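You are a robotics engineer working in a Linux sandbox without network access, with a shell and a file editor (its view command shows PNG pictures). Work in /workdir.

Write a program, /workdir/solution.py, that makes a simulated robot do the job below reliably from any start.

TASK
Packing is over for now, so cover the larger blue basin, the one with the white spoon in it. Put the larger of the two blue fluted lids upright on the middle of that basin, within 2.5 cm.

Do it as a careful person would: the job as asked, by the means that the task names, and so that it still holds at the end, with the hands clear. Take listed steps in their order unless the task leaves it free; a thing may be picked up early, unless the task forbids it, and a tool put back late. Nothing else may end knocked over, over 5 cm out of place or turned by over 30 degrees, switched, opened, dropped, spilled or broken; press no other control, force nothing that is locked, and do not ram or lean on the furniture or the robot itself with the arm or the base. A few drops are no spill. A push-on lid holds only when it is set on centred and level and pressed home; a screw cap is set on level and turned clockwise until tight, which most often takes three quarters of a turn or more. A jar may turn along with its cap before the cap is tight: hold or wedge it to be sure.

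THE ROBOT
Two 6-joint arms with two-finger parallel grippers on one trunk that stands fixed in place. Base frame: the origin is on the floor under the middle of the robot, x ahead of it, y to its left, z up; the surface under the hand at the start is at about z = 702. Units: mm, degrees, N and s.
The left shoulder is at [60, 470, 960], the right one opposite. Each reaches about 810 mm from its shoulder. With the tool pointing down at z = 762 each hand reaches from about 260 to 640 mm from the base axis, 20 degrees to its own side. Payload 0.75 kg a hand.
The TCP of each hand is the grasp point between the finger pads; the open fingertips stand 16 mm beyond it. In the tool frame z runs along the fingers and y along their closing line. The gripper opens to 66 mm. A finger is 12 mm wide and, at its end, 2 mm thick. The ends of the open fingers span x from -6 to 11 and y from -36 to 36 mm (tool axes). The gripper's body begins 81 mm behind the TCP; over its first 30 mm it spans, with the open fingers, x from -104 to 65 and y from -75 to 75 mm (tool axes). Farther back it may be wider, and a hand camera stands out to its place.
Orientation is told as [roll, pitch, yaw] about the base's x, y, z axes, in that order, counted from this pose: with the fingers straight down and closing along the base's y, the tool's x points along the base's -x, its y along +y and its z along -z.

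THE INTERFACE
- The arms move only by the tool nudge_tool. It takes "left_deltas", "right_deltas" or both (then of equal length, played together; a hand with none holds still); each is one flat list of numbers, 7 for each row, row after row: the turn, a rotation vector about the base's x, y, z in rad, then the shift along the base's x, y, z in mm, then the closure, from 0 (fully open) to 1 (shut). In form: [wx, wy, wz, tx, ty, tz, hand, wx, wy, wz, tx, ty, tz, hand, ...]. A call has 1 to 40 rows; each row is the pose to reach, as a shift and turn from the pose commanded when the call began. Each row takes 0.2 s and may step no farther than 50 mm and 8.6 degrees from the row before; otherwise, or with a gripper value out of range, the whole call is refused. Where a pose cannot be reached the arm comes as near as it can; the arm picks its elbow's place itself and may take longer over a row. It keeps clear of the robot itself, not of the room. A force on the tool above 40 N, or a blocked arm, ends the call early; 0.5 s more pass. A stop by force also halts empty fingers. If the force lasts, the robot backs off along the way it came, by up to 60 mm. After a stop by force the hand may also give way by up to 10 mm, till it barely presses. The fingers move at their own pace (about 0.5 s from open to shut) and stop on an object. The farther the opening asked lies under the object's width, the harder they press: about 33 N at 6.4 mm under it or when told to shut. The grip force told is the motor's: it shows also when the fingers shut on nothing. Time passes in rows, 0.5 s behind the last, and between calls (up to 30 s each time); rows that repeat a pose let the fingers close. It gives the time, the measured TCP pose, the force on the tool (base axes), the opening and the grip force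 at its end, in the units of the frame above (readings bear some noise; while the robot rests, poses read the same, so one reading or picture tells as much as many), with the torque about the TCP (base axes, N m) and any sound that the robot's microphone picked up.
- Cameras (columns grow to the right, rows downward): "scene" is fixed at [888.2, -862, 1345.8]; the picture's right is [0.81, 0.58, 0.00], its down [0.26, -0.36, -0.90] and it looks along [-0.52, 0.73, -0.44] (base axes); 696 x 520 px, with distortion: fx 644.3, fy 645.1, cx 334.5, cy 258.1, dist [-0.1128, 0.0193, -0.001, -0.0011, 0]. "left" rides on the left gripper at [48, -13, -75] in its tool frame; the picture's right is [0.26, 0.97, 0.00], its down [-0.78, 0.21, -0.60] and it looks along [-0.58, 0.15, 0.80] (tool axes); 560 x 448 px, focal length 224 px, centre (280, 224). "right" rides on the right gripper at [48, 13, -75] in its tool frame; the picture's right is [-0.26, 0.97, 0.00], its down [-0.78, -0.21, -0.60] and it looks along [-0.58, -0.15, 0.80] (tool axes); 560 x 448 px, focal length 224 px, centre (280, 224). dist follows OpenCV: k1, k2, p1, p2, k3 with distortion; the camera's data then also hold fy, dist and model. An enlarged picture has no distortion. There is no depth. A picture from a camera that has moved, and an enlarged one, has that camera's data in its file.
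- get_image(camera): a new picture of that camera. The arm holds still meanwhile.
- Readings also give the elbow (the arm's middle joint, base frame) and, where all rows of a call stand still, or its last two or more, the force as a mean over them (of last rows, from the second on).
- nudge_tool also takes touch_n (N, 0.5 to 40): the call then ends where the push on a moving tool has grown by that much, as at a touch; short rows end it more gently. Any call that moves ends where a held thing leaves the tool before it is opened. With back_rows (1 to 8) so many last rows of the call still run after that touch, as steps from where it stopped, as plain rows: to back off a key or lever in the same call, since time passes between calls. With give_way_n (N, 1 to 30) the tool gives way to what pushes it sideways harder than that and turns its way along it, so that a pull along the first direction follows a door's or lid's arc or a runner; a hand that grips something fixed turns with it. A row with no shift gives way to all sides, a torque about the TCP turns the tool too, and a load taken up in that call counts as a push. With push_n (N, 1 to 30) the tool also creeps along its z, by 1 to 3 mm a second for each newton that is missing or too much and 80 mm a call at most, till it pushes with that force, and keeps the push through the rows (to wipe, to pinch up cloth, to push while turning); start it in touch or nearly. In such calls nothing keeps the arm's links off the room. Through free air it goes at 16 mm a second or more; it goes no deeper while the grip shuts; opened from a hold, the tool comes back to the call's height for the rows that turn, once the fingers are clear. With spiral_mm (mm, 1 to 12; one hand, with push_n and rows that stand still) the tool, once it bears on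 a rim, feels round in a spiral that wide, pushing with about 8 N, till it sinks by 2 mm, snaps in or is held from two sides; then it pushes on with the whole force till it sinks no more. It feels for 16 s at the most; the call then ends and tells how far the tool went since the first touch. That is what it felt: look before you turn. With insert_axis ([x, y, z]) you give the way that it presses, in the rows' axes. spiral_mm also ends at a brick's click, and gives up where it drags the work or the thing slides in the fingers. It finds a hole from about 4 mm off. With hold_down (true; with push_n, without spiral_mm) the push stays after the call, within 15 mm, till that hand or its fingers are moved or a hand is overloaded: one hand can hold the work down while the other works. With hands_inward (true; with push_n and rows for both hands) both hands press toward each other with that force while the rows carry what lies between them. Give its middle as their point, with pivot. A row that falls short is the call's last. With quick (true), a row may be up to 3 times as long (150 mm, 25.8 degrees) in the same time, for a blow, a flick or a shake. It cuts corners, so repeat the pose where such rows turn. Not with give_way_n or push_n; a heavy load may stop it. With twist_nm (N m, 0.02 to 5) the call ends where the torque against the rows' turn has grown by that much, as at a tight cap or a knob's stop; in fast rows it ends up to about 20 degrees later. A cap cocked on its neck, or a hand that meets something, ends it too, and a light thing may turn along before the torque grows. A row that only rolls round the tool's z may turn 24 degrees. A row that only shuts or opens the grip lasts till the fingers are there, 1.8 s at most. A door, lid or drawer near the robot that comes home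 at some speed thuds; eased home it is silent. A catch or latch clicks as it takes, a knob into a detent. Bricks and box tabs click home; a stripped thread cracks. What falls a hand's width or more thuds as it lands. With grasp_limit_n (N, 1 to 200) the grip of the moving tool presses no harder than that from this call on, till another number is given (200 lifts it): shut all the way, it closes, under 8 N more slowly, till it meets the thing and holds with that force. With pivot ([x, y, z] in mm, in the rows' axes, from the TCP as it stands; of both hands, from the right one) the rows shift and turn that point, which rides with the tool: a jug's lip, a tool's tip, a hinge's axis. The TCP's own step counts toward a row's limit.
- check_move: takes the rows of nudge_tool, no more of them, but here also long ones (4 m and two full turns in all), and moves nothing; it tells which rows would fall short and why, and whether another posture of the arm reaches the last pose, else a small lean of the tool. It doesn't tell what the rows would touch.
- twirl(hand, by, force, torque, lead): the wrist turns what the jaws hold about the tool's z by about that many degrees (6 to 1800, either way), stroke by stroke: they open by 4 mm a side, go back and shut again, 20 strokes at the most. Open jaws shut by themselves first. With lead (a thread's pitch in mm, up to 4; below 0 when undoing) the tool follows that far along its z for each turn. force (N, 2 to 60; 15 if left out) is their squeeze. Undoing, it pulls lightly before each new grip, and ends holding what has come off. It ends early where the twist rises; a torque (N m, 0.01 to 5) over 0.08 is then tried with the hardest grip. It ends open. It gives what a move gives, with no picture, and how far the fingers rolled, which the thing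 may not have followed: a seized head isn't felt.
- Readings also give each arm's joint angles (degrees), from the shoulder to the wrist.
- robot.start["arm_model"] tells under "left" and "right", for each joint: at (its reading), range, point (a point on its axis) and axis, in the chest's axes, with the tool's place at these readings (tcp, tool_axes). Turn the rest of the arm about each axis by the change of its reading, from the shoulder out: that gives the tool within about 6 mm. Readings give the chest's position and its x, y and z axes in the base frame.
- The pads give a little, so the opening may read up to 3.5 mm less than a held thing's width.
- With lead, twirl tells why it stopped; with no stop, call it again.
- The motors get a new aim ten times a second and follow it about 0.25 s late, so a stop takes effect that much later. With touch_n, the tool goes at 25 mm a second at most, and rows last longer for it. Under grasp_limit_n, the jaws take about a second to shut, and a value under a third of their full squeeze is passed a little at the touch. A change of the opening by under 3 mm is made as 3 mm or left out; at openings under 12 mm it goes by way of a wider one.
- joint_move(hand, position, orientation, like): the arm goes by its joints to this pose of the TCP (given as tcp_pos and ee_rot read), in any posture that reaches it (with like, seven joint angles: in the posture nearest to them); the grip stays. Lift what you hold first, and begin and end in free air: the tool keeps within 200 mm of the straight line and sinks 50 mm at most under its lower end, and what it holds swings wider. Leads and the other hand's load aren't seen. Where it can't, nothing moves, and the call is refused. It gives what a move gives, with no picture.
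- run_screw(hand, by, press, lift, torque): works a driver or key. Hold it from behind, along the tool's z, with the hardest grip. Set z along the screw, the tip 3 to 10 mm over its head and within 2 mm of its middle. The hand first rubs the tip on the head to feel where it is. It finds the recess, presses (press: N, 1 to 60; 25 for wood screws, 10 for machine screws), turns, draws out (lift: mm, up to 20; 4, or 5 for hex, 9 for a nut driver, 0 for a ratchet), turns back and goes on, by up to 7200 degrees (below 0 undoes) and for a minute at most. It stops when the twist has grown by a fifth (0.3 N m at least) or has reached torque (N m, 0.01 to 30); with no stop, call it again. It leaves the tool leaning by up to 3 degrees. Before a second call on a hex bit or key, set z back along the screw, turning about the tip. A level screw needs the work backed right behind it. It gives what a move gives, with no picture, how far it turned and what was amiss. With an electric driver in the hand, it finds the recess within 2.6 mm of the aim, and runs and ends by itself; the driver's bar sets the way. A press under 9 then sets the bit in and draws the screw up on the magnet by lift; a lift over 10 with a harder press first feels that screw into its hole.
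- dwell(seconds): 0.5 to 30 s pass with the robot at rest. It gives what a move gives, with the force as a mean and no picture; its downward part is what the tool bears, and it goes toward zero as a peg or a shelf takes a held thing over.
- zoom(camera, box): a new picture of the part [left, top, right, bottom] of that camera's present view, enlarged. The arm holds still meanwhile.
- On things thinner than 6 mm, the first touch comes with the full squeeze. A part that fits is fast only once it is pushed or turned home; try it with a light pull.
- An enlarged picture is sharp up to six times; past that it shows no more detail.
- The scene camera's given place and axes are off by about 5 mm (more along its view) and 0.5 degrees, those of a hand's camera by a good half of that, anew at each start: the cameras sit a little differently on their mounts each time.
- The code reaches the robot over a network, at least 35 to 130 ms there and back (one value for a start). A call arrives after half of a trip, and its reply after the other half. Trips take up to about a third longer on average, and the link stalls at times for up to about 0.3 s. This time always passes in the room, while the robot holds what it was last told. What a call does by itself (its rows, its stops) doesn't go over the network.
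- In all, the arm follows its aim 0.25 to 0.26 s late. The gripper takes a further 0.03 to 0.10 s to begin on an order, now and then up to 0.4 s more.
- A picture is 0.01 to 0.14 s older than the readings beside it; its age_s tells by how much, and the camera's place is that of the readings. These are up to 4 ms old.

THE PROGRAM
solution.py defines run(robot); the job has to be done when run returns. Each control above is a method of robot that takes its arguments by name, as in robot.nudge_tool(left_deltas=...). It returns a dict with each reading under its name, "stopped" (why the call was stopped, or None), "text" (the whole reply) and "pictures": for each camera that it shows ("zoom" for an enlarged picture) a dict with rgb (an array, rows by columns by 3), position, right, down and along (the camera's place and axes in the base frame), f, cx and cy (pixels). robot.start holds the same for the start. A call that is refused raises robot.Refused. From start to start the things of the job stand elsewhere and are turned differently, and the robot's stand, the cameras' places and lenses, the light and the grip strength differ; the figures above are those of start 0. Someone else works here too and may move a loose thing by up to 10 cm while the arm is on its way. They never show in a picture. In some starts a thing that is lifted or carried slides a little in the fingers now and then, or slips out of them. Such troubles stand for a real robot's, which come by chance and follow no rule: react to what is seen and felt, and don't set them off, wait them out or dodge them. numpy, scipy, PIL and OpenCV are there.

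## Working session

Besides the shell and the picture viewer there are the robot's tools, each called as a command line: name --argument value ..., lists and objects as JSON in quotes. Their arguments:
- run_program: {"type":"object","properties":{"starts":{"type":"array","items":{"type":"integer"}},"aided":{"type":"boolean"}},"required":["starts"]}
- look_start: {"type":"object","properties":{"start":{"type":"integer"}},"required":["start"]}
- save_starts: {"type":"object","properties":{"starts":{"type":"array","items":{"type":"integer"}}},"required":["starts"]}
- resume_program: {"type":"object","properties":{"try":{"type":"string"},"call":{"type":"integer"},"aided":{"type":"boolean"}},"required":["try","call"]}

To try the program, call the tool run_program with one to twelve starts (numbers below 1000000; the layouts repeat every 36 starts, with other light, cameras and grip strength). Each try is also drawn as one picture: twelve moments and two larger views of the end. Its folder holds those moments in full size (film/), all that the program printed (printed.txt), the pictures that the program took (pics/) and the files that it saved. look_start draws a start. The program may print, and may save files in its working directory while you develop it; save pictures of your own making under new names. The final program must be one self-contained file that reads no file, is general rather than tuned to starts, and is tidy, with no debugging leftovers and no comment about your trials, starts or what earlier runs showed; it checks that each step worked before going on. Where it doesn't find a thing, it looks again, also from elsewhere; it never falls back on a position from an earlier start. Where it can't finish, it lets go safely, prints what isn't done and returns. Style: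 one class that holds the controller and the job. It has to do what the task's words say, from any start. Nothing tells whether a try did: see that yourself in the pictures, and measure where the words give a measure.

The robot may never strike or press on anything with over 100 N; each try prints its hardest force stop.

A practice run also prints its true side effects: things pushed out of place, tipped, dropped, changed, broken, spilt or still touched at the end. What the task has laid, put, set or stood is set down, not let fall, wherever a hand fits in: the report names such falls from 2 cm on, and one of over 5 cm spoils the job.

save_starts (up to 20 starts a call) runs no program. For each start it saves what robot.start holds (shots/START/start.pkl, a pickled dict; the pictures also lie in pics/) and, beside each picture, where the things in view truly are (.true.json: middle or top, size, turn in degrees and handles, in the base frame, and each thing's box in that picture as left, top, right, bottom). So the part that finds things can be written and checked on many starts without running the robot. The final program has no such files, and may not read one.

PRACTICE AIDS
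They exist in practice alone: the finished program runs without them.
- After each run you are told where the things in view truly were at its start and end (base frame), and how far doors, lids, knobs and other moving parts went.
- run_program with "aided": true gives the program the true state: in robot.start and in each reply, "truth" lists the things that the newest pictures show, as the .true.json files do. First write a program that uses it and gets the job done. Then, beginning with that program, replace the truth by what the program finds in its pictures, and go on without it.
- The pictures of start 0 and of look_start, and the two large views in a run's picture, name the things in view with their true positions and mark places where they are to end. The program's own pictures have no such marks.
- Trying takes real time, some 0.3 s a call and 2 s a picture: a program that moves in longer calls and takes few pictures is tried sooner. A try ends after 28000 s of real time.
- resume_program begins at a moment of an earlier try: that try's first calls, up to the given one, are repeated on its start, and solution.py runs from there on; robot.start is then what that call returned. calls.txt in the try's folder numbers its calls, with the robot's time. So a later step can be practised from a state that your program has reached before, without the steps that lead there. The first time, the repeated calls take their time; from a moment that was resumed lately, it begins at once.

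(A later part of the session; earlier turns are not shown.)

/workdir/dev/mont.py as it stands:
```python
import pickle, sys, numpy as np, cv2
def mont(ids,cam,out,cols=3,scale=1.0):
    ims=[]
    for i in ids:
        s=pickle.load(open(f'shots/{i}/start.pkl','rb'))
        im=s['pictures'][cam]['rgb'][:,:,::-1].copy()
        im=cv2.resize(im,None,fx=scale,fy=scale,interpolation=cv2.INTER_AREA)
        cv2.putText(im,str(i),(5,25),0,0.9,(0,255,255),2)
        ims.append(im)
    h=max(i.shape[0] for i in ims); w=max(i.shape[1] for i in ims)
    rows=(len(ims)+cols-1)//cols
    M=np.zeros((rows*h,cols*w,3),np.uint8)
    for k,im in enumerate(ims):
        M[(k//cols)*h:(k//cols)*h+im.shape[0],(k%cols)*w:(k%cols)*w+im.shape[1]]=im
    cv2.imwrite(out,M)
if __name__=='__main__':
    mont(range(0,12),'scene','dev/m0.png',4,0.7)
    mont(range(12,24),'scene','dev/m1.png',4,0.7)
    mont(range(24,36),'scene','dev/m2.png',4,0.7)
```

View /workdir/dev/m0.png

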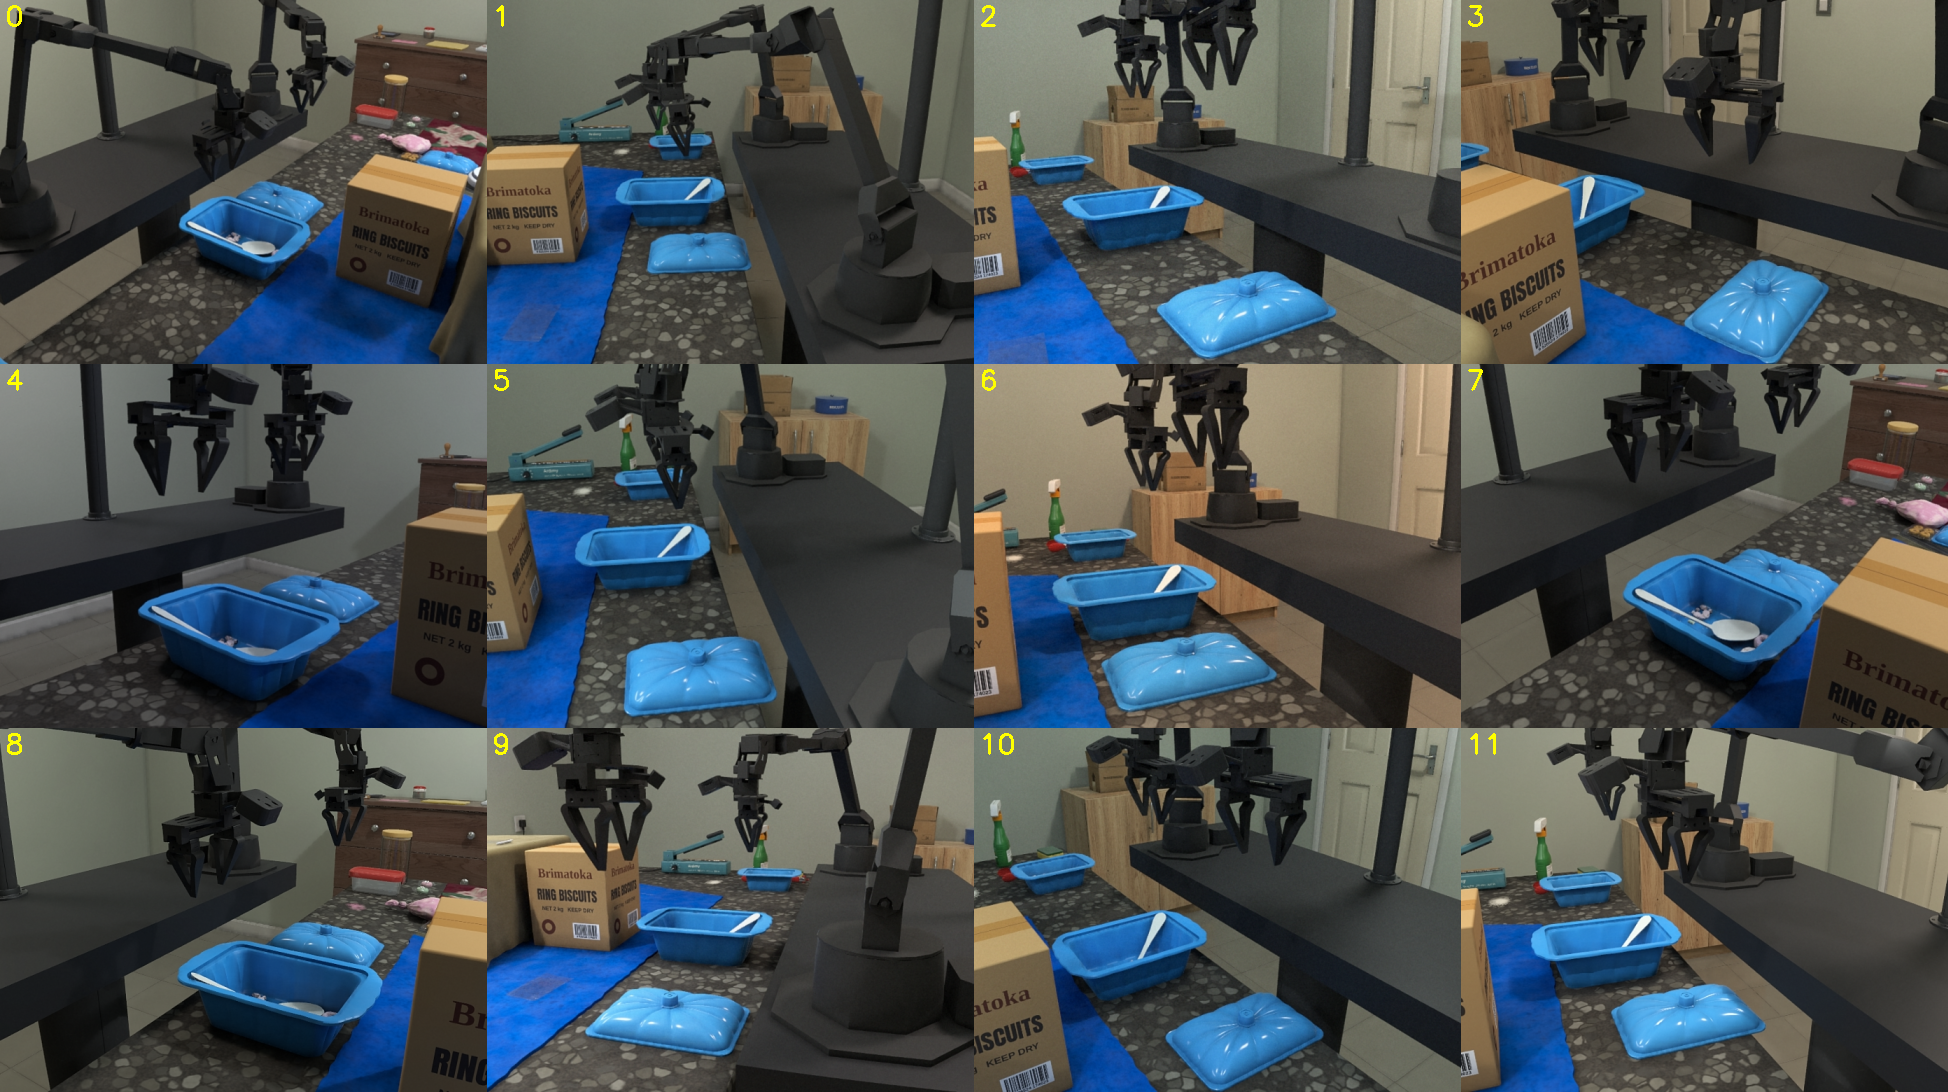

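View /workdir/dev/m1.png

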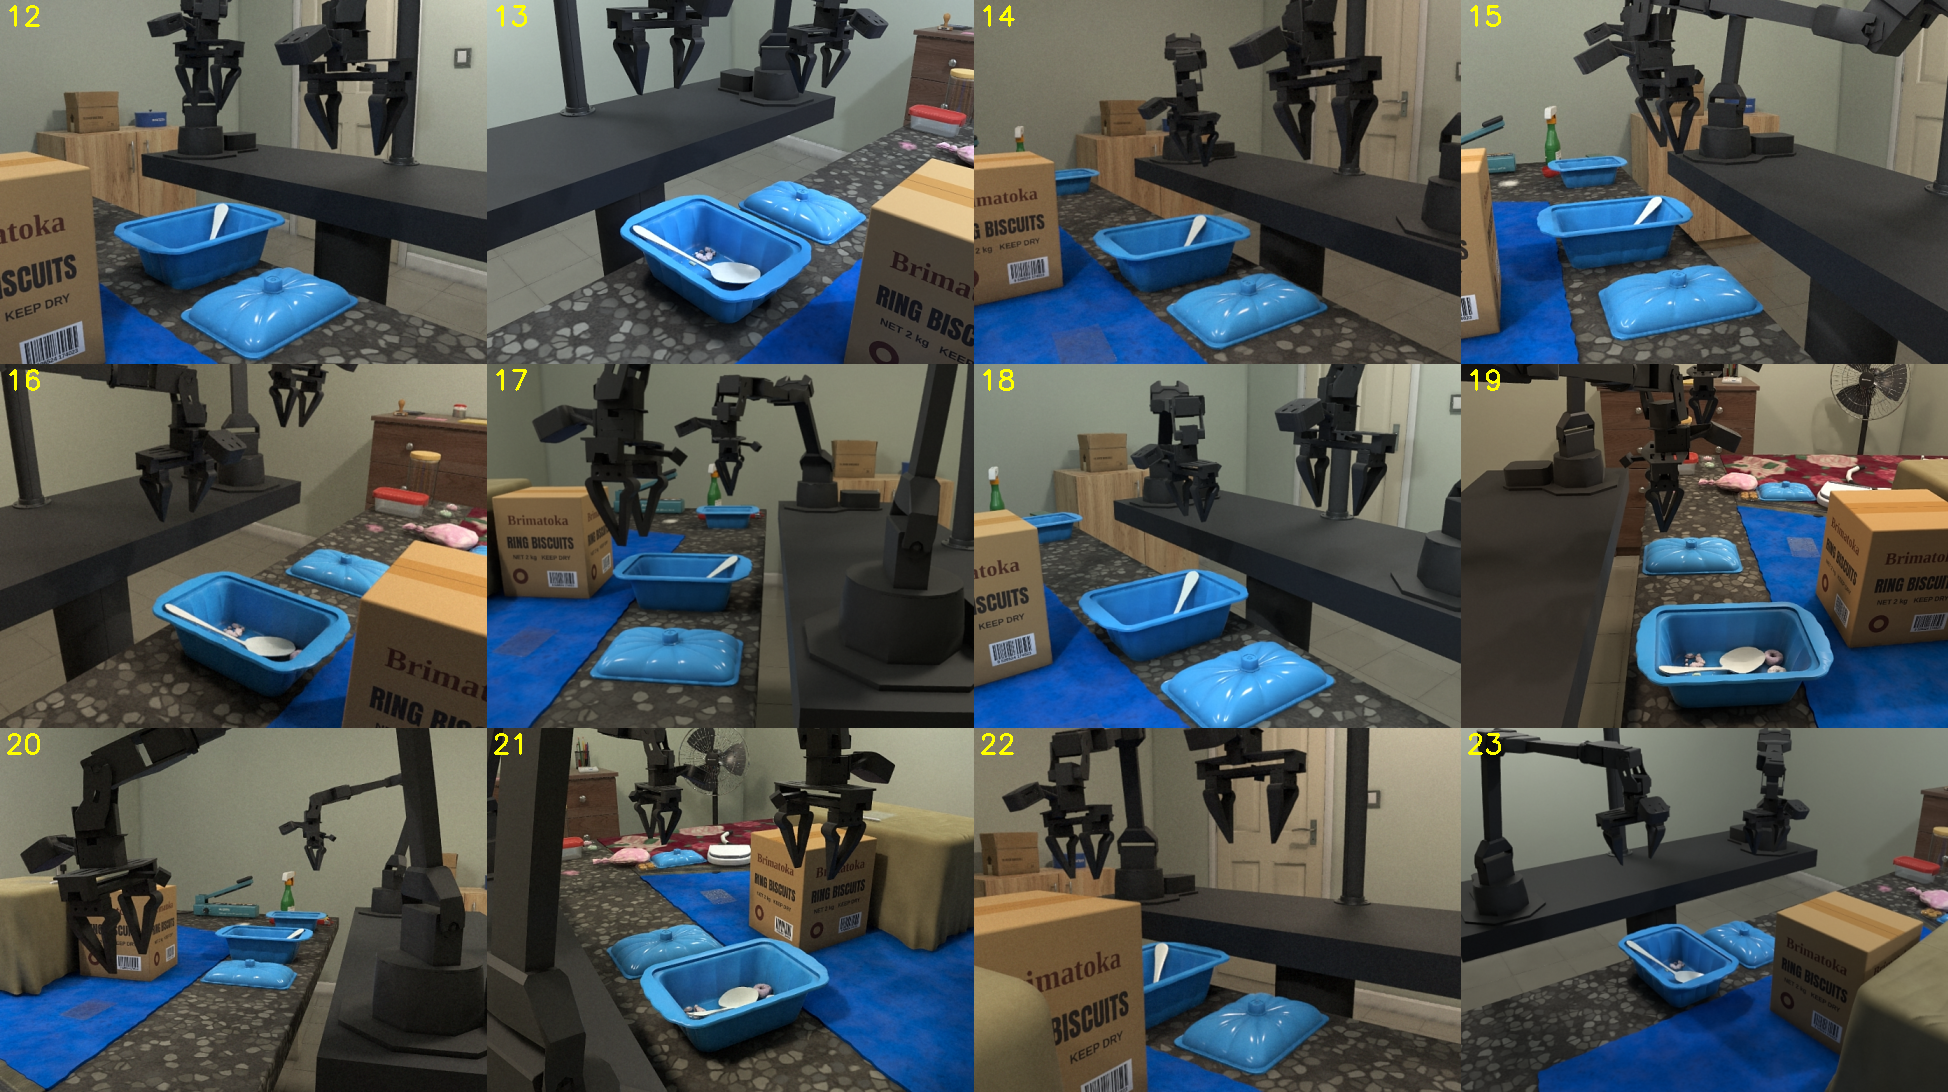

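View /workdir/dev/m2.png

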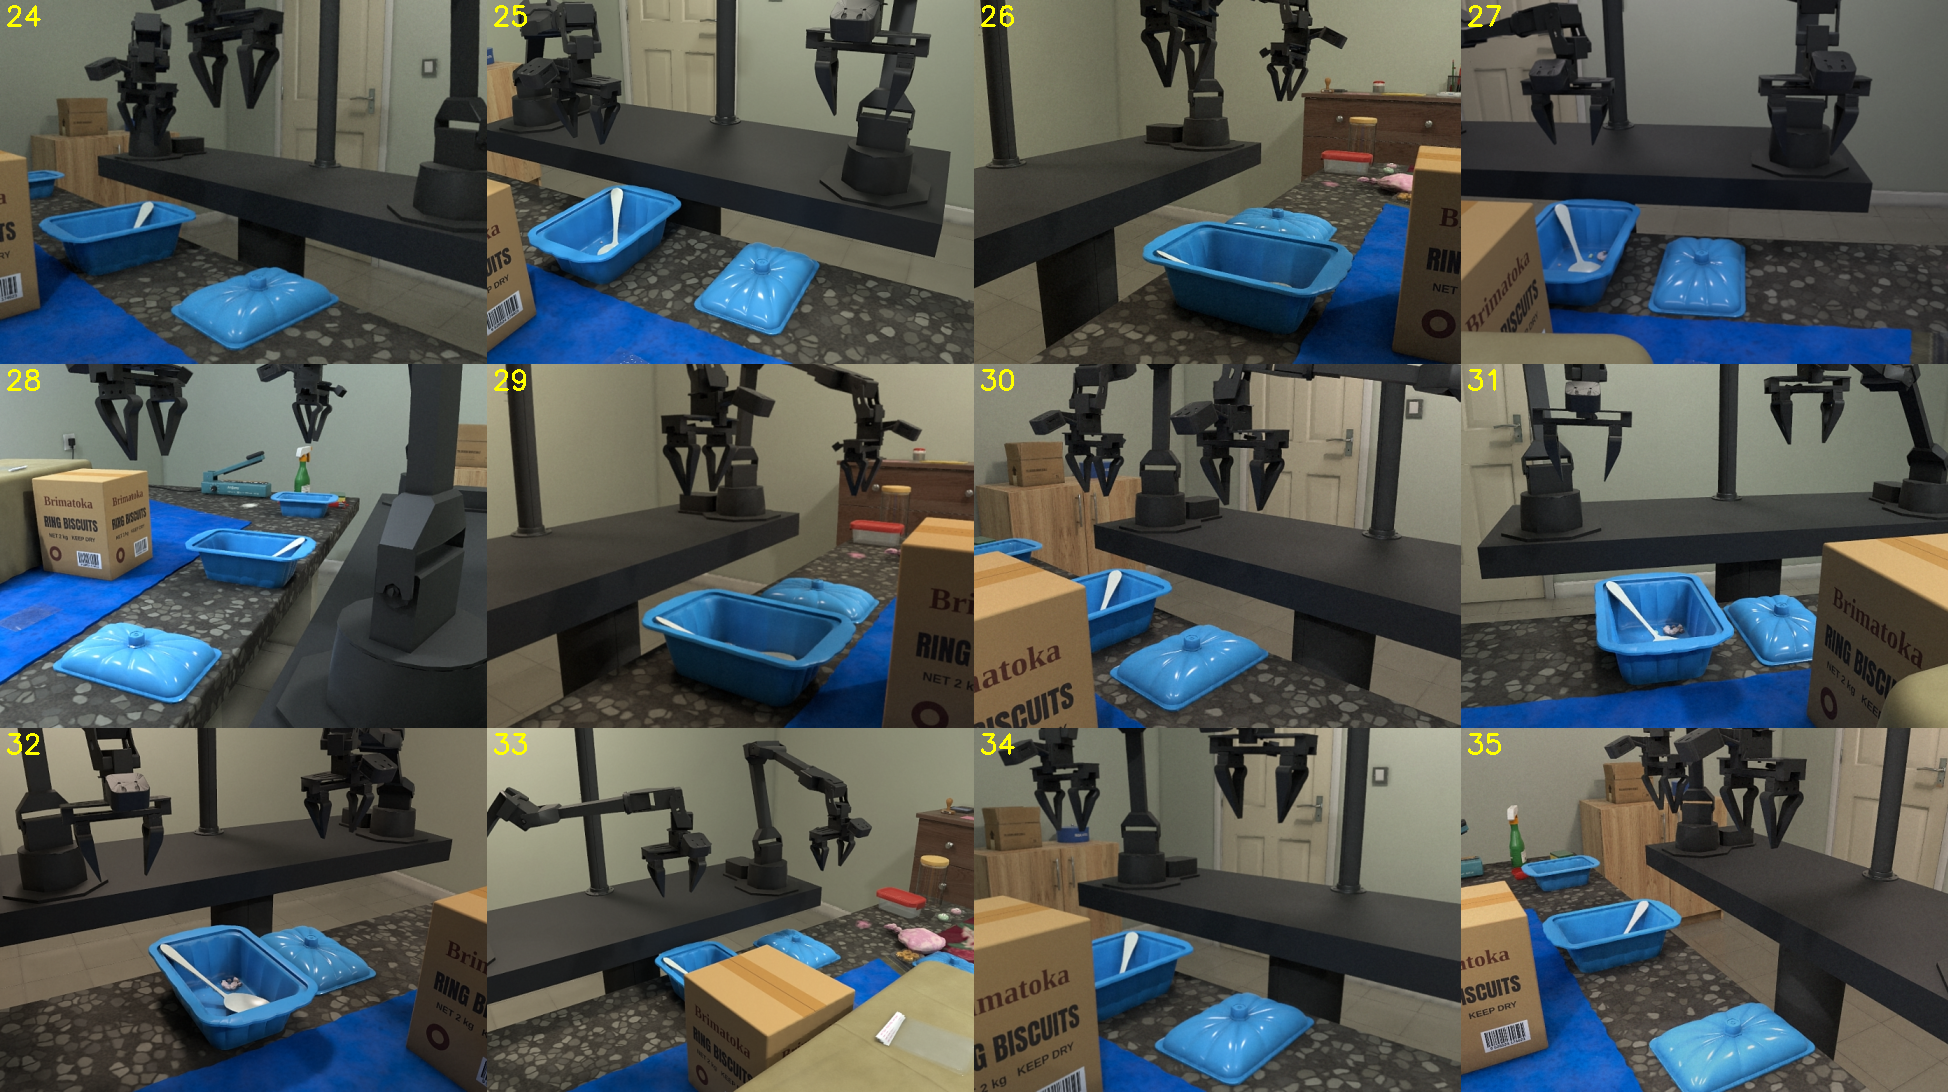

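```bash
cd /workdir; python3 -c "
import sys; sys.path.insert(0,'dev')
from mont import mont
mont(range(0,36,3),'left','dev/m0.png',4,0.8)
mont(range(0,36,3),'right','dev/m1.png',4,0.8)
import cv2
a=cv2.imread('shots/13/pics/000_scene.png')[250:470,170:560]
b=cv2.imread('shots/19/pics/000_scene.png')[240:500,230:560]
c=cv2.imread('shots/4/pics/000_scene.png')[280:490,180:560]
import numpy as np
ims=[cv2.resize(x,None,fx=2.4,fy=2.4,interpolation=cv2.INTER_CUBIC) for x in (a,b,c)]
M=np.zeros((1150,1750,3),np.uint8)
M[:ims[0].shape[0],:ims[0].shape[1]]=ims[0]
M[:ims[1].shape[0],950:950+ims[1].shape[1]]=ims[1]
M[630:630+ims[2].shape[0],:ims[2].shape[1]]=ims[2]
cv2.imwrite('dev/m2.png',M)
"
```

```text
(no output)
```

View /workdir/dev/m0.png

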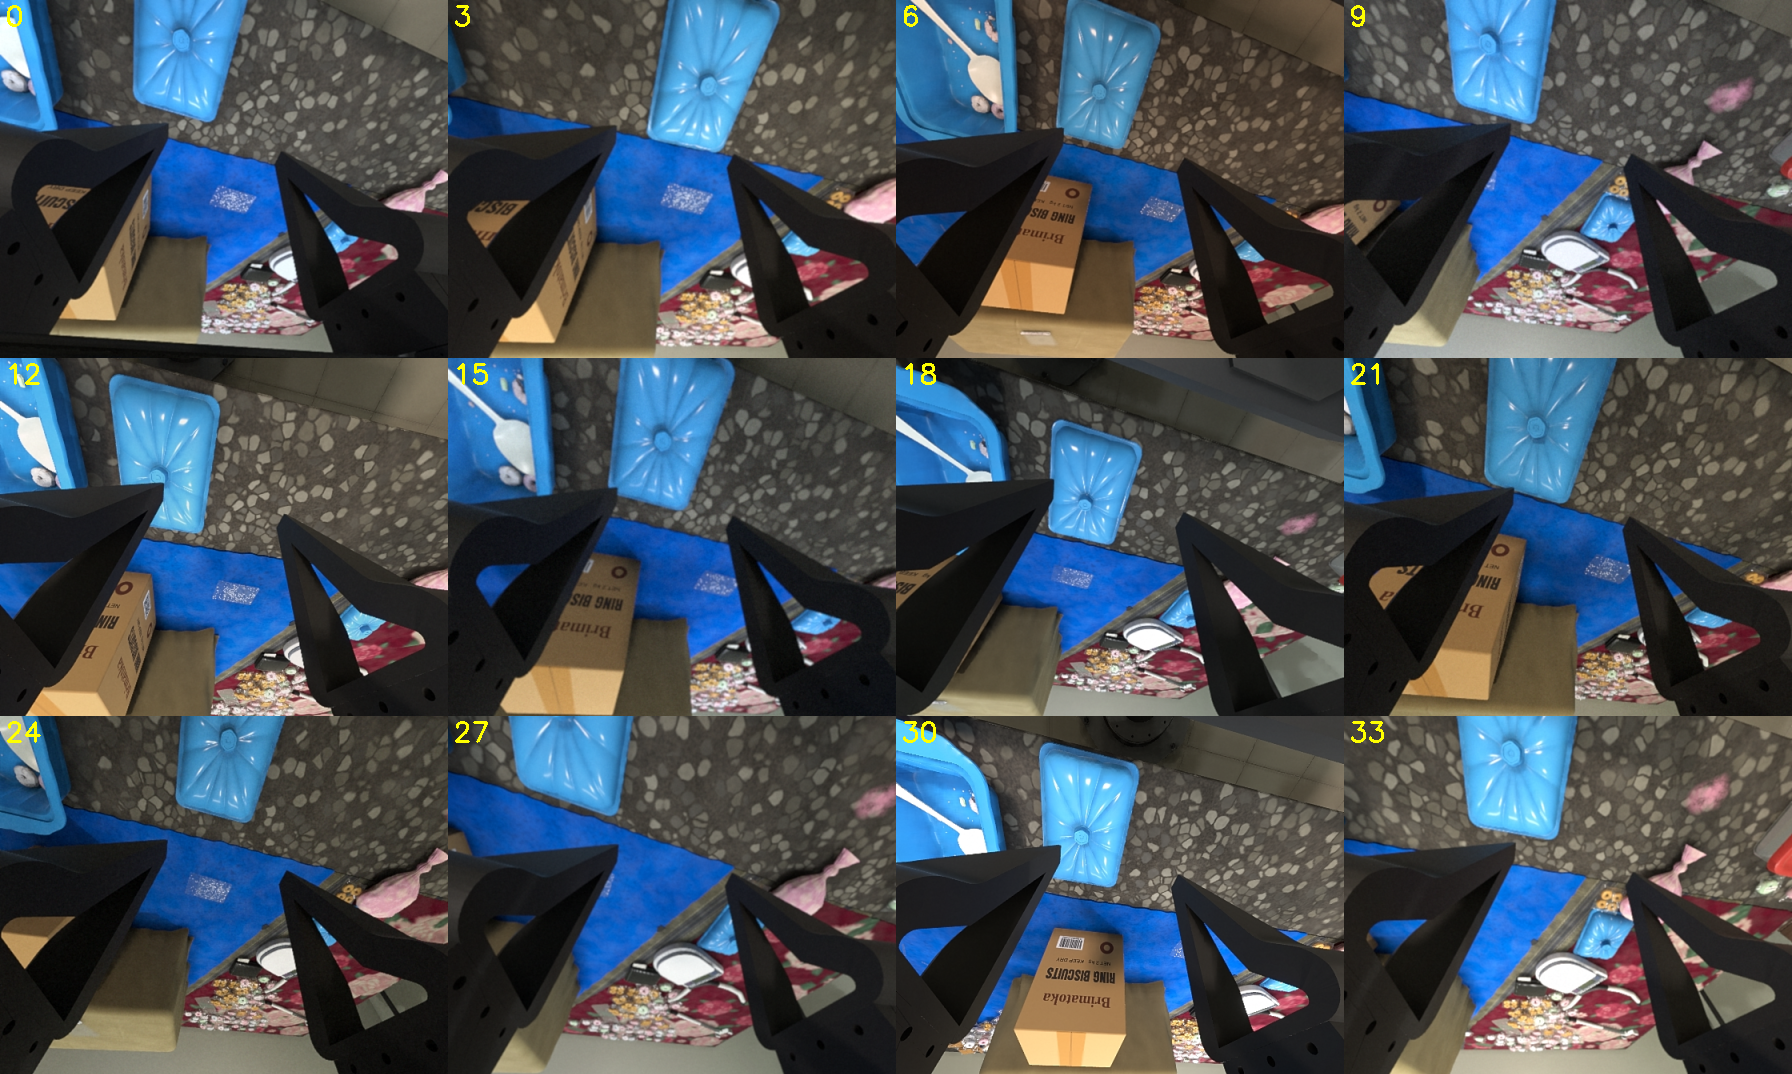

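View /workdir/dev/m2.png

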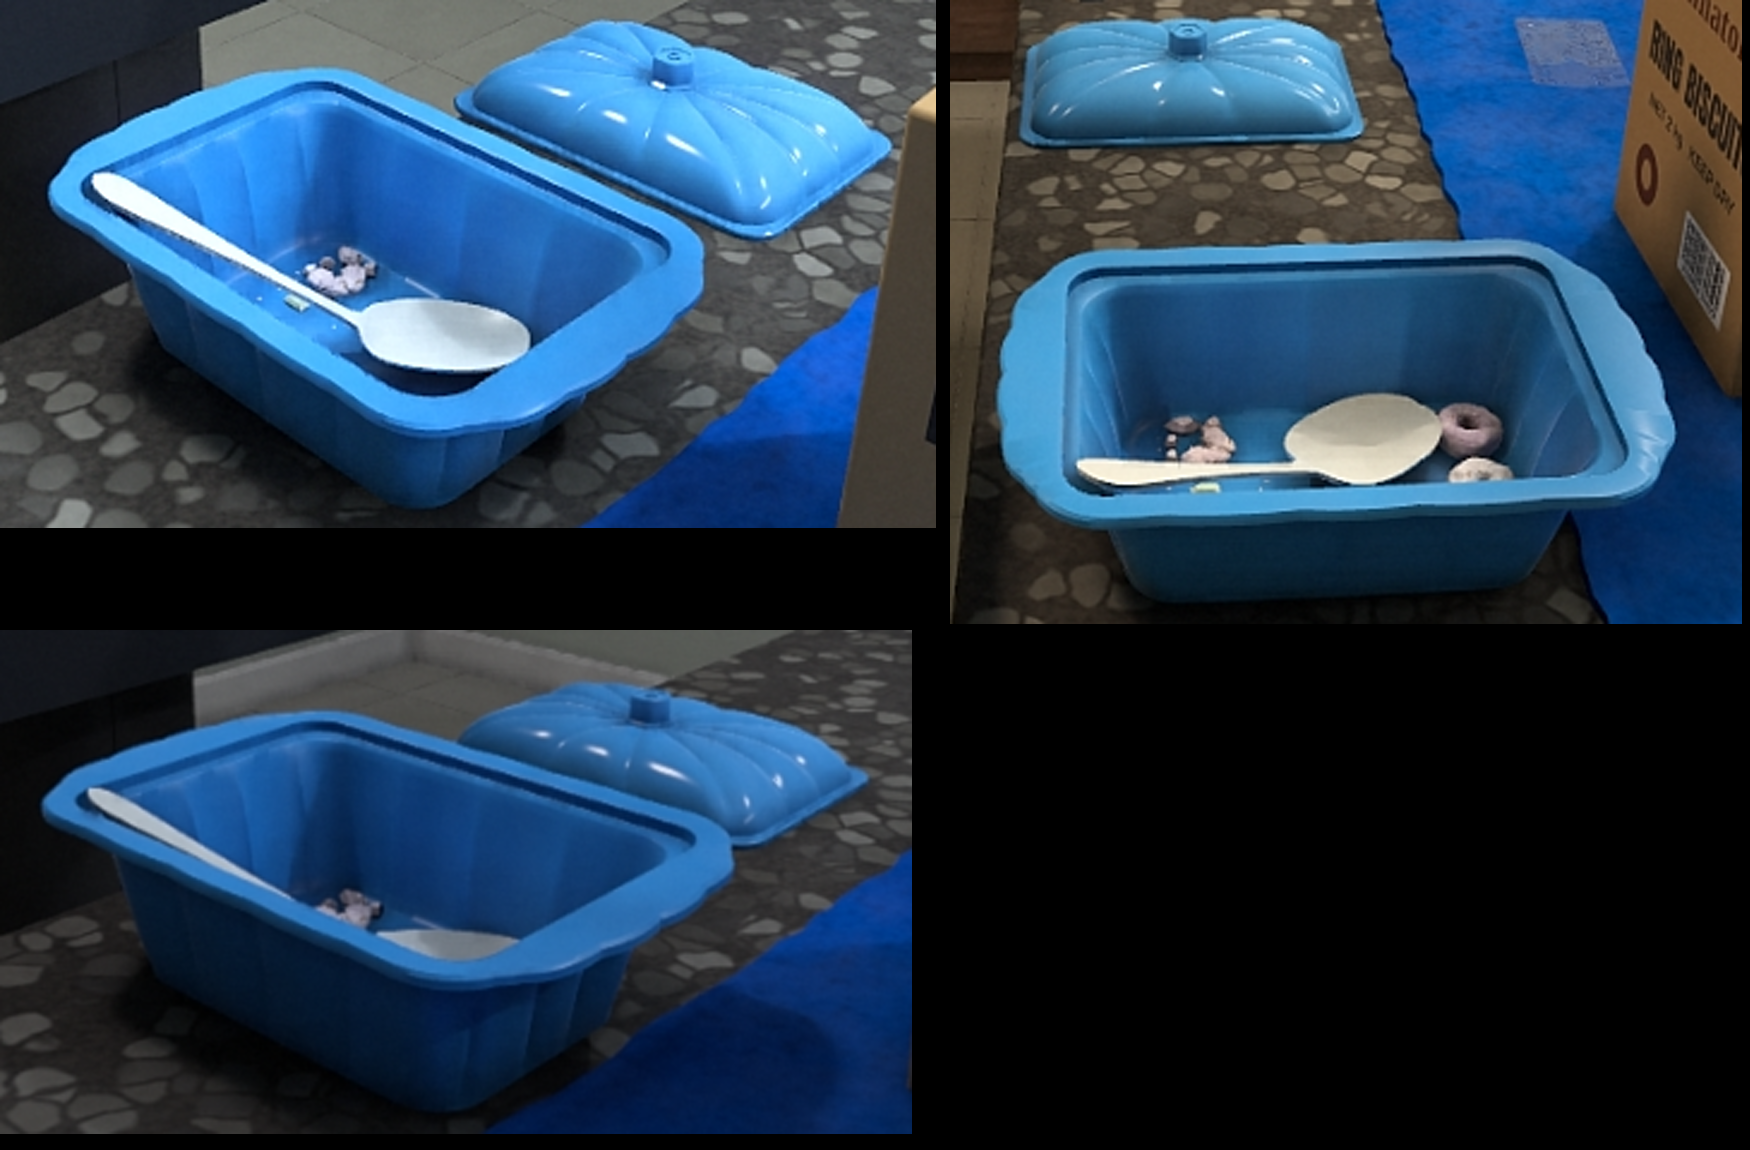

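```bash
cd /workdir; cat > dev/reach.py <<'E'
import pickle, json, numpy as np
from scipy.spatial.transform import Rotation as Ro
R0=np.diag([-1.,1,-1])
for i in range(36):
    s=pickle.load(open(f'shots/{i}/start.pkl','rb'))
    th={}
    for c in ['scene','left','right']:
        for t in json.load(open(f'shots/{i}/pics/000_{c}.true.json'))['things']:
            th.setdefault(t['name'],t)
    l=np.array(th['large fluted lid']['centre'][:2]); b=np.array(th['large serving basin']['centre'][:2])
    L=np.array([60,470]);R=np.array([60,-470])
    d=lambda a,b:int(np.linalg.norm(a-b))
    out=f"{i:2d} lid {l} bas {b} L:{d(L,l)},{d(L,b)} R:{d(R,l)},{d(R,b)} best {min(max(d(L,l),d(L,b)),max(d(R,l),d(R,b)))}"
    for h in ['left','right']:
        Rt=Ro.from_euler('xyz',s[h+'_ee_rot'],degrees=True).as_matrix()@R0
        p=s['pictures'][h]
        out+=f" | {np.round(Rt.T@(p['position']-np.array(s[h+'_tcp_pos'])),1)} {np.round(Rt.T@p['along'],2)} f{p['f']}"
    print(out, s['pictures']['scene']['f'], s['pictures']['scene']['rgb'].shape[:2], 'dist' in s['pictures']['left'])
E
python3 dev/reach.py
```

```text
 0 lid [329. 133.] bas [ 390. -127.] L:431,682 R:660,475 best 660 | [ 48.9 -12.6 -74.5] [-0.58  0.15  0.8 ] f224.1 | [ 48.7  12.2 -74.8] [-0.58 -0.15  0.8 ] f224.1 644.3 (520, 696) False
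 1 lid [320.  70.] bas [ 390. -157.] L:477,708 R:599,454 best 599 | [ 48.1 -13.3 -74.7] [-0.58  0.15  0.8 ] f224.1 | [ 47.7  12.7 -74.6] [-0.58 -0.15  0.8 ] f224.1 644.3 (520, 696) False
 2 lid [315. 283.] bas [ 337. -120.] L:316,651 R:795,446 best 651 | [ 49.  -13.3 -74.7] [-0.58  0.15  0.8 ] f224.1 | [ 48.   12.1 -74.9] [-0.58 -0.15  0.8 ] f224.1 644.3 (520, 696) False
 3 lid [336. 272.] bas [ 340. -157.] L:339,686 R:791,419 best 686 | [ 48.  -13.4 -74.6] [-0.58  0.15  0.8 ] f224.1 | [ 47.4  13.  -74.9] [-0.58 -0.15  0.8 ] f224.1 644.3 (520, 696) False
 4 lid [369. 165.] bas [ 440. -153.] L:434,729 R:706,494 best 706 | [ 48.9 -12.4 -74.7] [-0.58  0.15  0.8 ] f224.1 | [ 48.1  12.5 -74.8] [-0.58 -0.15  0.8 ] f224.1 644.3 (520, 696) False
 5 lid [306. 196.] bas [ 390. -163.] L:368,713 R:709,450 best 709 | [ 47.9 -13.2 -74.6] [-0.58  0.15  0.8 ] f224.1 | [ 47.8  13.  -74.7] [-0.58 -0.15  0.8 ] f224.1 644.3 (520, 696) False
 6 lid [368.  19.] bas [ 390. -201.] L:546,747 R:577,425 best 577 | [ 48.8 -12.4 -74.7] [-0.58  0.15  0.8 ] f224.1 | [ 48.5  12.5 -74.9] [-0.58 -0.15  0.8 ] f224.1 644.3 (520, 696) False
 7 lid [424. 198.] bas [440. -18.] L:454,618 R:760,590 best 618 | [ 47.3 -13.3 -74.5] [-0.58  0.15  0.8 ] f224.1 | [ 47.6  13.1 -74.8] [-0.58 -0.15  0.8 ] f224.1 620.7 (520, 696) False
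 8 lid [344. 390.] bas [390.  54.] L:295,530 R:905,619 best 530 | [ 48.7 -13.6 -74.5] [-0.58  0.15  0.8 ] f224.1 | [ 47.9  12.4 -74.6] [-0.58 -0.15  0.8 ] f224.1 644.3 (520, 696) False
 9 lid [350. 316.] bas [390.  -8.] L:328,580 R:837,567 best 580 | [ 48.7 -13.3 -74.5] [-0.58  0.15  0.8 ] f224.1 | [ 47.9  12.6 -75. ] [-0.58 -0.15  0.8 ] f224.1 644.3 (520, 696) False
10 lid [320. 140.] bas [ 390. -142.] L:420,695 R:663,465 best 663 | [ 47.5 -12.4 -74.9] [-0.58  0.15  0.8 ] f224.1 | [ 48.4  13.2 -75.1] [-0.58 -0.15  0.8 ] f224.1 644.3 (520, 696) False
11 lid [305. -81.] bas [ 390. -321.] L:603,857 R:459,362 best 459 | [ 48.6 -13.2 -74.4] [-0.58  0.15  0.8 ] f224.1 | [ 47.6  12.9 -74.6] [-0.58 -0.15  0.8 ] f224.1 644.3 (520, 696) False
12 lid [403. 128.] bas [374. -70.] L:484,624 R:689,508 best 624 | [ 49.1 -13.  -75. ] [-0.58  0.15  0.8 ] f224.1 | [ 48.3  12.1 -74.8] [-0.58 -0.15  0.8 ] f224.1 644.3 (520, 696) False
13 lid [373. 171.] bas [ 408. -120.] L:432,684 R:713,493 best 684 | [ 48.2 -11.8 -74.7] [-0.58  0.15  0.8 ] f224.1 | [ 48.8  13.  -74.7] [-0.58 -0.15  0.8 ] f224.1 644.3 (520, 696) False
14 lid [363. 284.] bas [390.  79.] L:355,511 R:812,640 best 511 | [ 48.2 -12.2 -74.8] [-0.58  0.15  0.8 ] f224.1 | [ 49.   13.  -74.6] [-0.58 -0.15  0.8 ] f224.1 644.3 (520, 696) False
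15 lid [337. -17.] bas [ 390. -251.] L:560,792 R:530,396 best 530 | [ 48.9 -12.2 -74.7] [-0.58  0.15  0.8 ] f224.1 | [ 48.7  12.3 -74.7] [-0.58 -0.15  0.8 ] f224.1 644.3 (520, 696) False
16 lid [434. 368.] bas [440.  -5.] L:387,608 R:917,600 best 608 | [ 48.1 -13.5 -74.8] [-0.58  0.15  0.8 ] f224.1 | [ 47.8  12.7 -75. ] [-0.58 -0.15  0.8 ] f224.1 625.4 (520, 696) False
17 lid [364. 285.] bas [390.  19.] L:355,558 R:813,589 best 558 | [ 49.  -13.3 -74.8] [-0.58  0.15  0.8 ] f224.1 | [ 47.9  12.2 -74.5] [-0.58 -0.15  0.8 ] f224.1 644.3 (520, 696) False
18 lid [372. 320.] bas [390. 105.] L:346,492 R:849,662 best 492 | [ 48.1 -12.1 -74.7] [-0.58  0.15  0.8 ] f224.1 | [ 48.5  12.8 -74.4] [-0.58 -0.15  0.8 ] f224.1 644.3 (520, 696) False
19 lid [347. 277.] bas [ 390. -137.] L:345,690 R:800,468 best 690 | [ 47.4 -12.8 -74.7] [-0.58  0.15  0.8 ] f224.1 | [ 48.1  13.3 -74.8] [-0.58 -0.15  0.8 ] f224.1 644.3 (520, 696) False
20 lid [427. -81.] bas [ 440. -305.] L:662,863 R:534,414 best 534 | [ 47.9 -13.1 -74.8] [-0.58  0.15  0.8 ] f224.1 | [ 47.9  13.1 -74.7] [-0.58 -0.15  0.8 ] f224.1 644.3 (520, 696) False
21 lid [381.  81.] bas [ 390. -194.] L:504,741 R:637,430 best 637 | [ 47.7 -12.8 -74.5] [-0.58  0.15  0.8 ] f224.1 | [ 48.2  13.5 -74.6] [-0.58 -0.15  0.8 ] f224.1 644.3 (520, 696) False
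22 lid [308.  42.] bas [ 340. -159.] L:494,688 R:568,418 best 568 | [ 48.2 -13.7 -74.7] [-0.58  0.15  0.8 ] f224.1 | [ 47.7  12.8 -74.7] [-0.58 -0.15  0.8 ] f224.1 644.3 (520, 696) False
23 lid [389.  73.] bas [ 440. -179.] L:515,752 R:634,478 best 634 | [ 47.6 -12.3 -74.7] [-0.58  0.15  0.8 ] f224.1 | [ 48.3  13.3 -74.5] [-0.58 -0.15  0.8 ] f224.1 644.3 (520, 696) False
24 lid [334. 291.] bas [390. -41.] L:327,608 R:808,541 best 608 | [ 47.7 -13.5 -74.7] [-0.58  0.15  0.8 ] f224.1 | [ 47.6  13.3 -74.7] [-0.58 -0.15  0.8 ] f224.1 644.3 (520, 696) False
25 lid [294. 330.] bas [340.  30.] L:272,521 R:833,573 best 521 | [ 49.2 -13.  -74.5] [-0.58  0.15  0.8 ] f224.1 | [ 48.3  12.1 -75. ] [-0.58 -0.15  0.8 ] f224.1 644.3 (520, 696) False
26 lid [370. 234.] bas [440. -89.] L:389,675 R:769,538 best 675 | [ 48.6 -12.4 -74.3] [-0.58  0.15  0.8 ] f224.1 | [ 48.3  12.  -74.8] [-0.58 -0.15  0.8 ] f224.1 644.3 (520, 696) False
27 lid [323. 281.] bas [340.  60.] L:323,496 R:795,599 best 496 | [ 47.6 -13.6 -74.6] [-0.58  0.15  0.8 ] f224.1 | [ 47.8  13.1 -74.8] [-0.58 -0.15  0.8 ] f224.1 644.3 (520, 696) False
28 lid [453. 306.] bas [ 426. -120.] L:425,694 R:869,506 best 694 | [ 48.5 -13.3 -74.8] [-0.58  0.15  0.8 ] f224.1 | [ 47.9  12.7 -74.6] [-0.58 -0.15  0.8 ] f224.1 644.3 (520, 696) False
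29 lid [366. 276.] bas [390. -59.] L:362,623 R:806,527 best 623 | [ 47.9 -12.3 -74.8] [-0.58  0.15  0.8 ] f224.1 | [ 48.4  13.2 -74.8] [-0.58 -0.15  0.8 ] f224.1 644.3 (520, 696) False
30 lid [342. -77.] bas [ 390. -290.] L:615,828 R:483,375 best 483 | [ 48.  -12.  -74.6] [-0.58  0.15  0.8 ] f224.1 | [ 49.   12.9 -75.1] [-0.58 -0.15  0.8 ] f224.1 644.3 (520, 696) False
31 lid [364. -67.] bas [ 390. -293.] L:617,831 R:504,374 best 504 | [ 48.9 -13.2 -74.7] [-0.58  0.16  0.8 ] f224.1 | [ 48.   12.4 -74.8] [-0.58 -0.15  0.8 ] f224.1 644.3 (520, 696) False
32 lid [366. -43.] bas [ 440. -265.] L:597,827 R:525,431 best 525 | [ 48.  -11.9 -74.6] [-0.58  0.15  0.8 ] f224.1 | [ 48.9  13.2 -75. ] [-0.58 -0.15  0.8 ] f224.1 644.3 (520, 696) False
33 lid [272. 405.] bas [340.  64.] L:221,493 R:900,602 best 493 | [ 48.8 -12.8 -74.7] [-0.58  0.15  0.8 ] f224.1 | [ 48.2  12.1 -74.7] [-0.58 -0.15  0.8 ] f224.1 644.3 (520, 696) False
34 lid [355.  68.] bas [ 390. -189.] L:498,737 R:613,433 best 613 | [ 47.1 -12.3 -74.6] [-0.58  0.15  0.8 ] f224.1 | [ 48.3  13.5 -74.5] [-0.58 -0.15  0.8 ] f224.1 644.3 (520, 696) False
35 lid [390. 229.] bas [ 440. -177.] L:408,750 R:772,479 best 750 | [ 49.2 -12.4 -74.4] [-0.58  0.15  0.8 ] f224.1 | [ 48.6  12.1 -74.6] [-0.58 -0.15  0.8 ] f224.1 644.3 (520, 696) False
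```

```bash
cd /workdir; cat > dev/base.py <<'E'
import pickle, time
import numpy as np, cv2
from scipy.spatial.transform import Rotation as Ro
R0=np.diag([-1.,1,-1])
SH={'left':np.array([60,470,960.]),'right':np.array([60,-470,960.])}
def rot(axis,deg): return Ro.from_rotvec(np.radians(deg)*np.array(axis,float)/np.linalg.norm(axis)).as_matrix()
def ori(yaw,lean=0,lean_dir=None):
    R=rot([0,0,1],yaw)@R0
    if lean:
        a=np.radians(yaw if lean_dir is None else lean_dir)
        R=rot([np.sin(a),-np.cos(a),0],lean)@R
    return R
class Dev:
    def __init__(s,robot):
        s.r=robot; s.last=robot.start; s.grip={'left':0.,'right':0.}; s.log=[]; s.truth={}
        s.note(robot.start,'start')
    def note(s,rep,tag):
        if 'left_tcp_pos' in rep: s.last=rep
        for t in rep.get('truth',[]) or []:
            s.truth[t['name']]=t
        s.log.append((tag,{k:v for k,v in rep.items()}))
        return rep
    def pose(s,h):
        return np.array(s.last[h+'_tcp_pos'],float),Ro.from_euler('xyz',s.last[h+'_ee_rot'],degrees=True).as_matrix()@R0
    def step(s,h,dp,dw=(0,0,0),grip=None,mm=30,deg=6,hold=2,**kw):
        if grip is not None: s.grip[h]=grip
        dp=np.array(dp,float);dw=np.array(dw,float)
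        n=int(max(1,np.ceil(np.linalg.norm(dp)/mm),np.ceil(np.degrees(np.linalg.norm(dw))/deg)))
        rows=[]
        for k in list(range(1,n+1))+[n]*hold:
            rows+=list(dw*k/n)+list(dp*k/n)+[s.grip[h]]
        return s.note(s.r.nudge_tool(**{h+'_deltas':[float(x) for x in rows]},**kw),'nudge')
    def go(s,h,p,R,it=2,**kw):
        for i in range(it):
            p0,Rm=s.pose(h)
            r=s.step(h,np.array(p)-p0,Ro.from_matrix(R@Rm.T).as_rotvec(),**kw)
            p0,Rm=s.pose(h)
            print('go',h,i,'err',np.round(p0-p,1),np.round(np.degrees(Ro.from_matrix(Rm@R.T).as_rotvec()),1),'F',r[h+'_wrist_force'],r['stopped'],'t',r['clock'])
        return r
    def pic(s,c,tag=None): return s.note(s.r.get_image(camera=c),tag or 'pic_'+c)
    def zoom(s,c,box,tag=None): return s.note(s.r.zoom(camera=c,box=box),tag or 'zoom_'+c)
    def save(s):
        pickle.dump(s.log,open('log.pkl','wb'))
E
cat > dev/e1.py <<'E'
def run(robot):
    d=Dev(robot)
    try:
        lid=np.array(d.truth['large fluted lid']['centre']); bas=np.array(d.truth['large serving basin']['centre'])
        print(lid,bas)
        r=d.go('left',[lid[0]+40,lid[1]+20,1050],ori(0))
        print(r.keys(), r.get('pictures',{}).keys()); print(r['text'])
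        r=d.pic('left'); print(r.keys()); print(r['text'])
        d.go('right',[bas[0]+40,bas[1]-60,1100],ori(0)); d.pic('right')
        d.go('right',[bas[0],bas[1]-60,1080],ori(80)); d.pic('right')
        r=d.zoom('right',[130,0,430,240]); print(r['text'], {k:(v if k!='rgb' else v.shape) for k,v in r['pictures']['zoom'].items()})
        d.go('right',[bas[0]-20,bas[1]-140,900],ori(80,20)); d.pic('right'); d.zoom('right',[100,0,460,288])
        d.go('right',[bas[0],bas[1]-260,1000],ori(60)); d.pic('right')
        d.go('left',[lid[0],lid[1]+10,1000],ori(-75)); d.pic('left'); d.zoom('left',[150,0,410,208])
        d.go('left',[lid[0],lid[1],880],ori(-75)); d.pic('left')
        d.go('left',[lid[0],lid[1],810],ori(-75)); d.pic('left'); d.zoom('left',[200,60,360,188])
        d.go('left',[lid[0],lid[1],785],ori(-75)); d.pic('left'); d.zoom('left',[190,100,370,244]); d.pic('scene'); d.zoom('scene',[330,200,470,320])
        d.go('left',[lid[0],lid[1]+60,900],ori(-75))
        d.step('left',[0,0,0],grip=0.7,hold=5); d.pic('left')
        d.step('left',[0,0,0],grip=1.0,hold=5); d.pic('left')
    finally:
        d.save()
E
cat dev/base.py dev/e1.py > solution.py
```

```text
(no output)
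```

run_program --starts '[0]' --aided true

```text
start 0: the program ran to its end; ended at 41 s after 40 calls; force stops 0; side effects: none; picture: runs/003_start0/film.png
truly, at the start (base frame, mm): large fluted lid middle [329.0, 133.0, 726.0], turned -90.0 degrees; large serving basin middle [390.0, -127.0, 743.0], turned -90.0 degrees; serving spoon middle [363.0, -136.0, 747.0], turned 39.0 degrees; icing crumb middle [335.0, -122.0, 707.0], turned -92.0 degrees; broken biscuit middle [338.0, -95.0, 709.0], turned -92.0 degrees; ring biscuit middle [466.0, -133.0, 711.0], turned -92.0 degrees; icing crumb middle [320.0, -98.0, 707.0], turned -92.0 degrees; icing crumb middle [321.0, -88.0, 707.0], turned -92.0 degrees; icing crumb middle [342.0, -77.0, 708.0], turned -93.0 degrees; icing crumb middle [326.0, -77.0, 708.0], turned -92.0 degrees; ring biscuit middle [467.0, -94.0, 712.0], turned -92.0 degrees; crumpled film bag middle [633.0, 317.0, 710.0], its own corners [[592.0, 263.0, 710.0], [661.0, 256.0, 711.0], [673.0, 366.0, 709.0], [603.0, 373.0, 709.0]], 100% lying open; taped biscuit carton middle [706.0, 11.0, 822.0], turned -88.0 degrees
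truly, at the end (base frame, mm): large fluted lid middle [348.0, 78.0, 726.0], turned -87.0 degrees; large serving basin middle [390.0, -127.0, 743.0], turned -90.0 degrees; icing crumb middle [326.0, -77.0, 708.0], turned -92.0 degrees; broken biscuit middle [338.0, -95.0, 709.0], turned -92.0 degrees; serving spoon middle [363.0, -136.0, 747.0], turned 39.0 degrees; ring biscuit middle [467.0, -94.0, 712.0], turned -92.0 degrees; crumpled film bag middle [633.0, 317.0, 710.0], its own corners [[592.0, 263.0, 710.0], [661.0, 256.0, 711.0], [673.0, 366.0, 709.0], [603.0, 373.0, 709.0]], 100% lying open; ring biscuit middle [466.0, -133.0, 711.0], turned -92.0 degrees; taped biscuit carton middle [706.0, 11.0, 822.0], turned -88.0 degrees; small serving basin middle [370.0, -750.0, 736.0], turned -86.0 degrees
2.5]
left_mean force: [-10.75, 12.23, -5.52]
left_torque: [0.28, 0.21, -0.03]
left_opening: 66.0
left_grasp_force: 0.0
left_joint angles: [45.6, 16.6, 0.0, 69.6, 0.1, 93.8, 45.6]
left_elbow: [160.0, 368.1, 1230.0]
right_tcp_pos: [376.0, -182.8, 943.1]
right_ee_rot: [-0.6, 0.5, 0.1]
right_wrist_force: [-2.5, -2.4, -1.5]
right_mean force: [-2.57, -2.27, -1.73]
right_torque: [0.3, -0.2, 0.03]
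right_opening: 66.0
right_grasp_force: 0.0
right_joint angles: [42.3, 16.6, 0.0, 90.4, -0.1, 73.8, 42.2]
right_elbow: [165.0, -374.2, 1231.2]
left joints allow a turn about the tool's z of: [220.0, -130.0]
chest position: [-0.1, 0.1, 959.9]
chest axes: [[1.0, 0.0, 0.0], [0.0, 1.0, 0.0], [0.0, 0.0, 1.0]]
dict_keys(['stopped', 'text', 'taken', 'truth', 'pictures'])
taken
go right 0 err [1.8 0.9 2.5] [ 0.3 -0.3  0.2] F [-17.6, -12.7, -12.8] None t 5.2
go right 1 err [1.4 0.2 0.3] [ 0.   0.1 -0.1] F [5.3, 4.7, 6.8] None t 6.4
go right 0 err [  1.7   1.6 -11.4] [-0.9  2.4 -0.5] F [16.2, 13.8, 7.4] None t 10.3
go right 1 err [-0.6  0.3  0.7] [ 0.2 -0.1  0.3] F [15.8, 12.3, 9.1] None t 11.5
1.87 times; it has an f, cx and cy of its own {'position': array([ 368.2, -233.2, 1155.3]), 'right': array([-0.9092,  0.4164, -0.0013]), 'down': array([0.3325, 0.7278, 0.5997]), 'along': array([ 0.2507,  0.5448, -0.8002]), 'f': 418.3, 'cx': 280.0, 'cy': 418.1, 'age_s': 0.029, 'rgb': (448, 560, 3)}
go right 0 err [-4.8 -2.6  7.8] [ 0.5 -0.5 -0.1] F [8.3, 4.5, 1.6] None t 14.1
go right 1 err [-3.4 -1.7  3.2] [ 0.4 -0.4 -0.1] F [-9.4, -4.9, 2.5] None t 15.3
go right 0 err [ 4.7  2.9 -6.8] [-0.1  0.8  0.4] F [-1.5, -0.7, -6.9] None t 17.7
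go right 1 err [2.5 0.9 1.4] [ 0.1 -0.5  0.1] F [12.9, 3.6, 0.2] None t 18.9
go left 0 err [  2.1  -1.1 -11. ] [1.2 2.1 0.2] F [14.2, -16.1, 3.2] None t 22.6
go left 1 err [-0.6 -0.9  0.3] [-0.1  0.2 -0.2] F [13.6, -14.8, 4.0] None t 23.8
go left 0 err [-0.6  2.5 18.7] [-1.8 -1.7 -0.3] F [2.6, -1.5, 7.0] None t 26.0
go left 1 err [-2.8  4.  -5. ] [0.4 0.4 0. ] F [-10.0, 11.8, 0.2] None t 27.2
go left 0 err [ 3.9 -4.7  3.1] [-0.3 -0.1  0.2] F [2.4, -1.9, 6.3] None t 28.9
go left 1 err [-1.   0.5 -4. ] [0.1 0.1 0.1] F [5.5, -4.6, 3.3] None t 30.2
go left 0 err [ 0.3 -0.9  3.4] [-0.3 -0.2  0.1] F [0.7, -1.2, 5.2] None t 31.6
go left 1 err [-0.3  0.6 -0.5] [ 0.2 -0.3 -0.3] F [1.7, -0.1, 5.8] None t 32.8
go left 0 err [ -2.2  -1.9 -13.1] [1.4 1.2 0.1] F [11.1, -11.4, -4.9] None t 35.2
go left 1 err [-0.7  0.7  0. ] [-0.2  0.4 -0.1] F [12.1, -14.1, -1.4] None t 36.4
```

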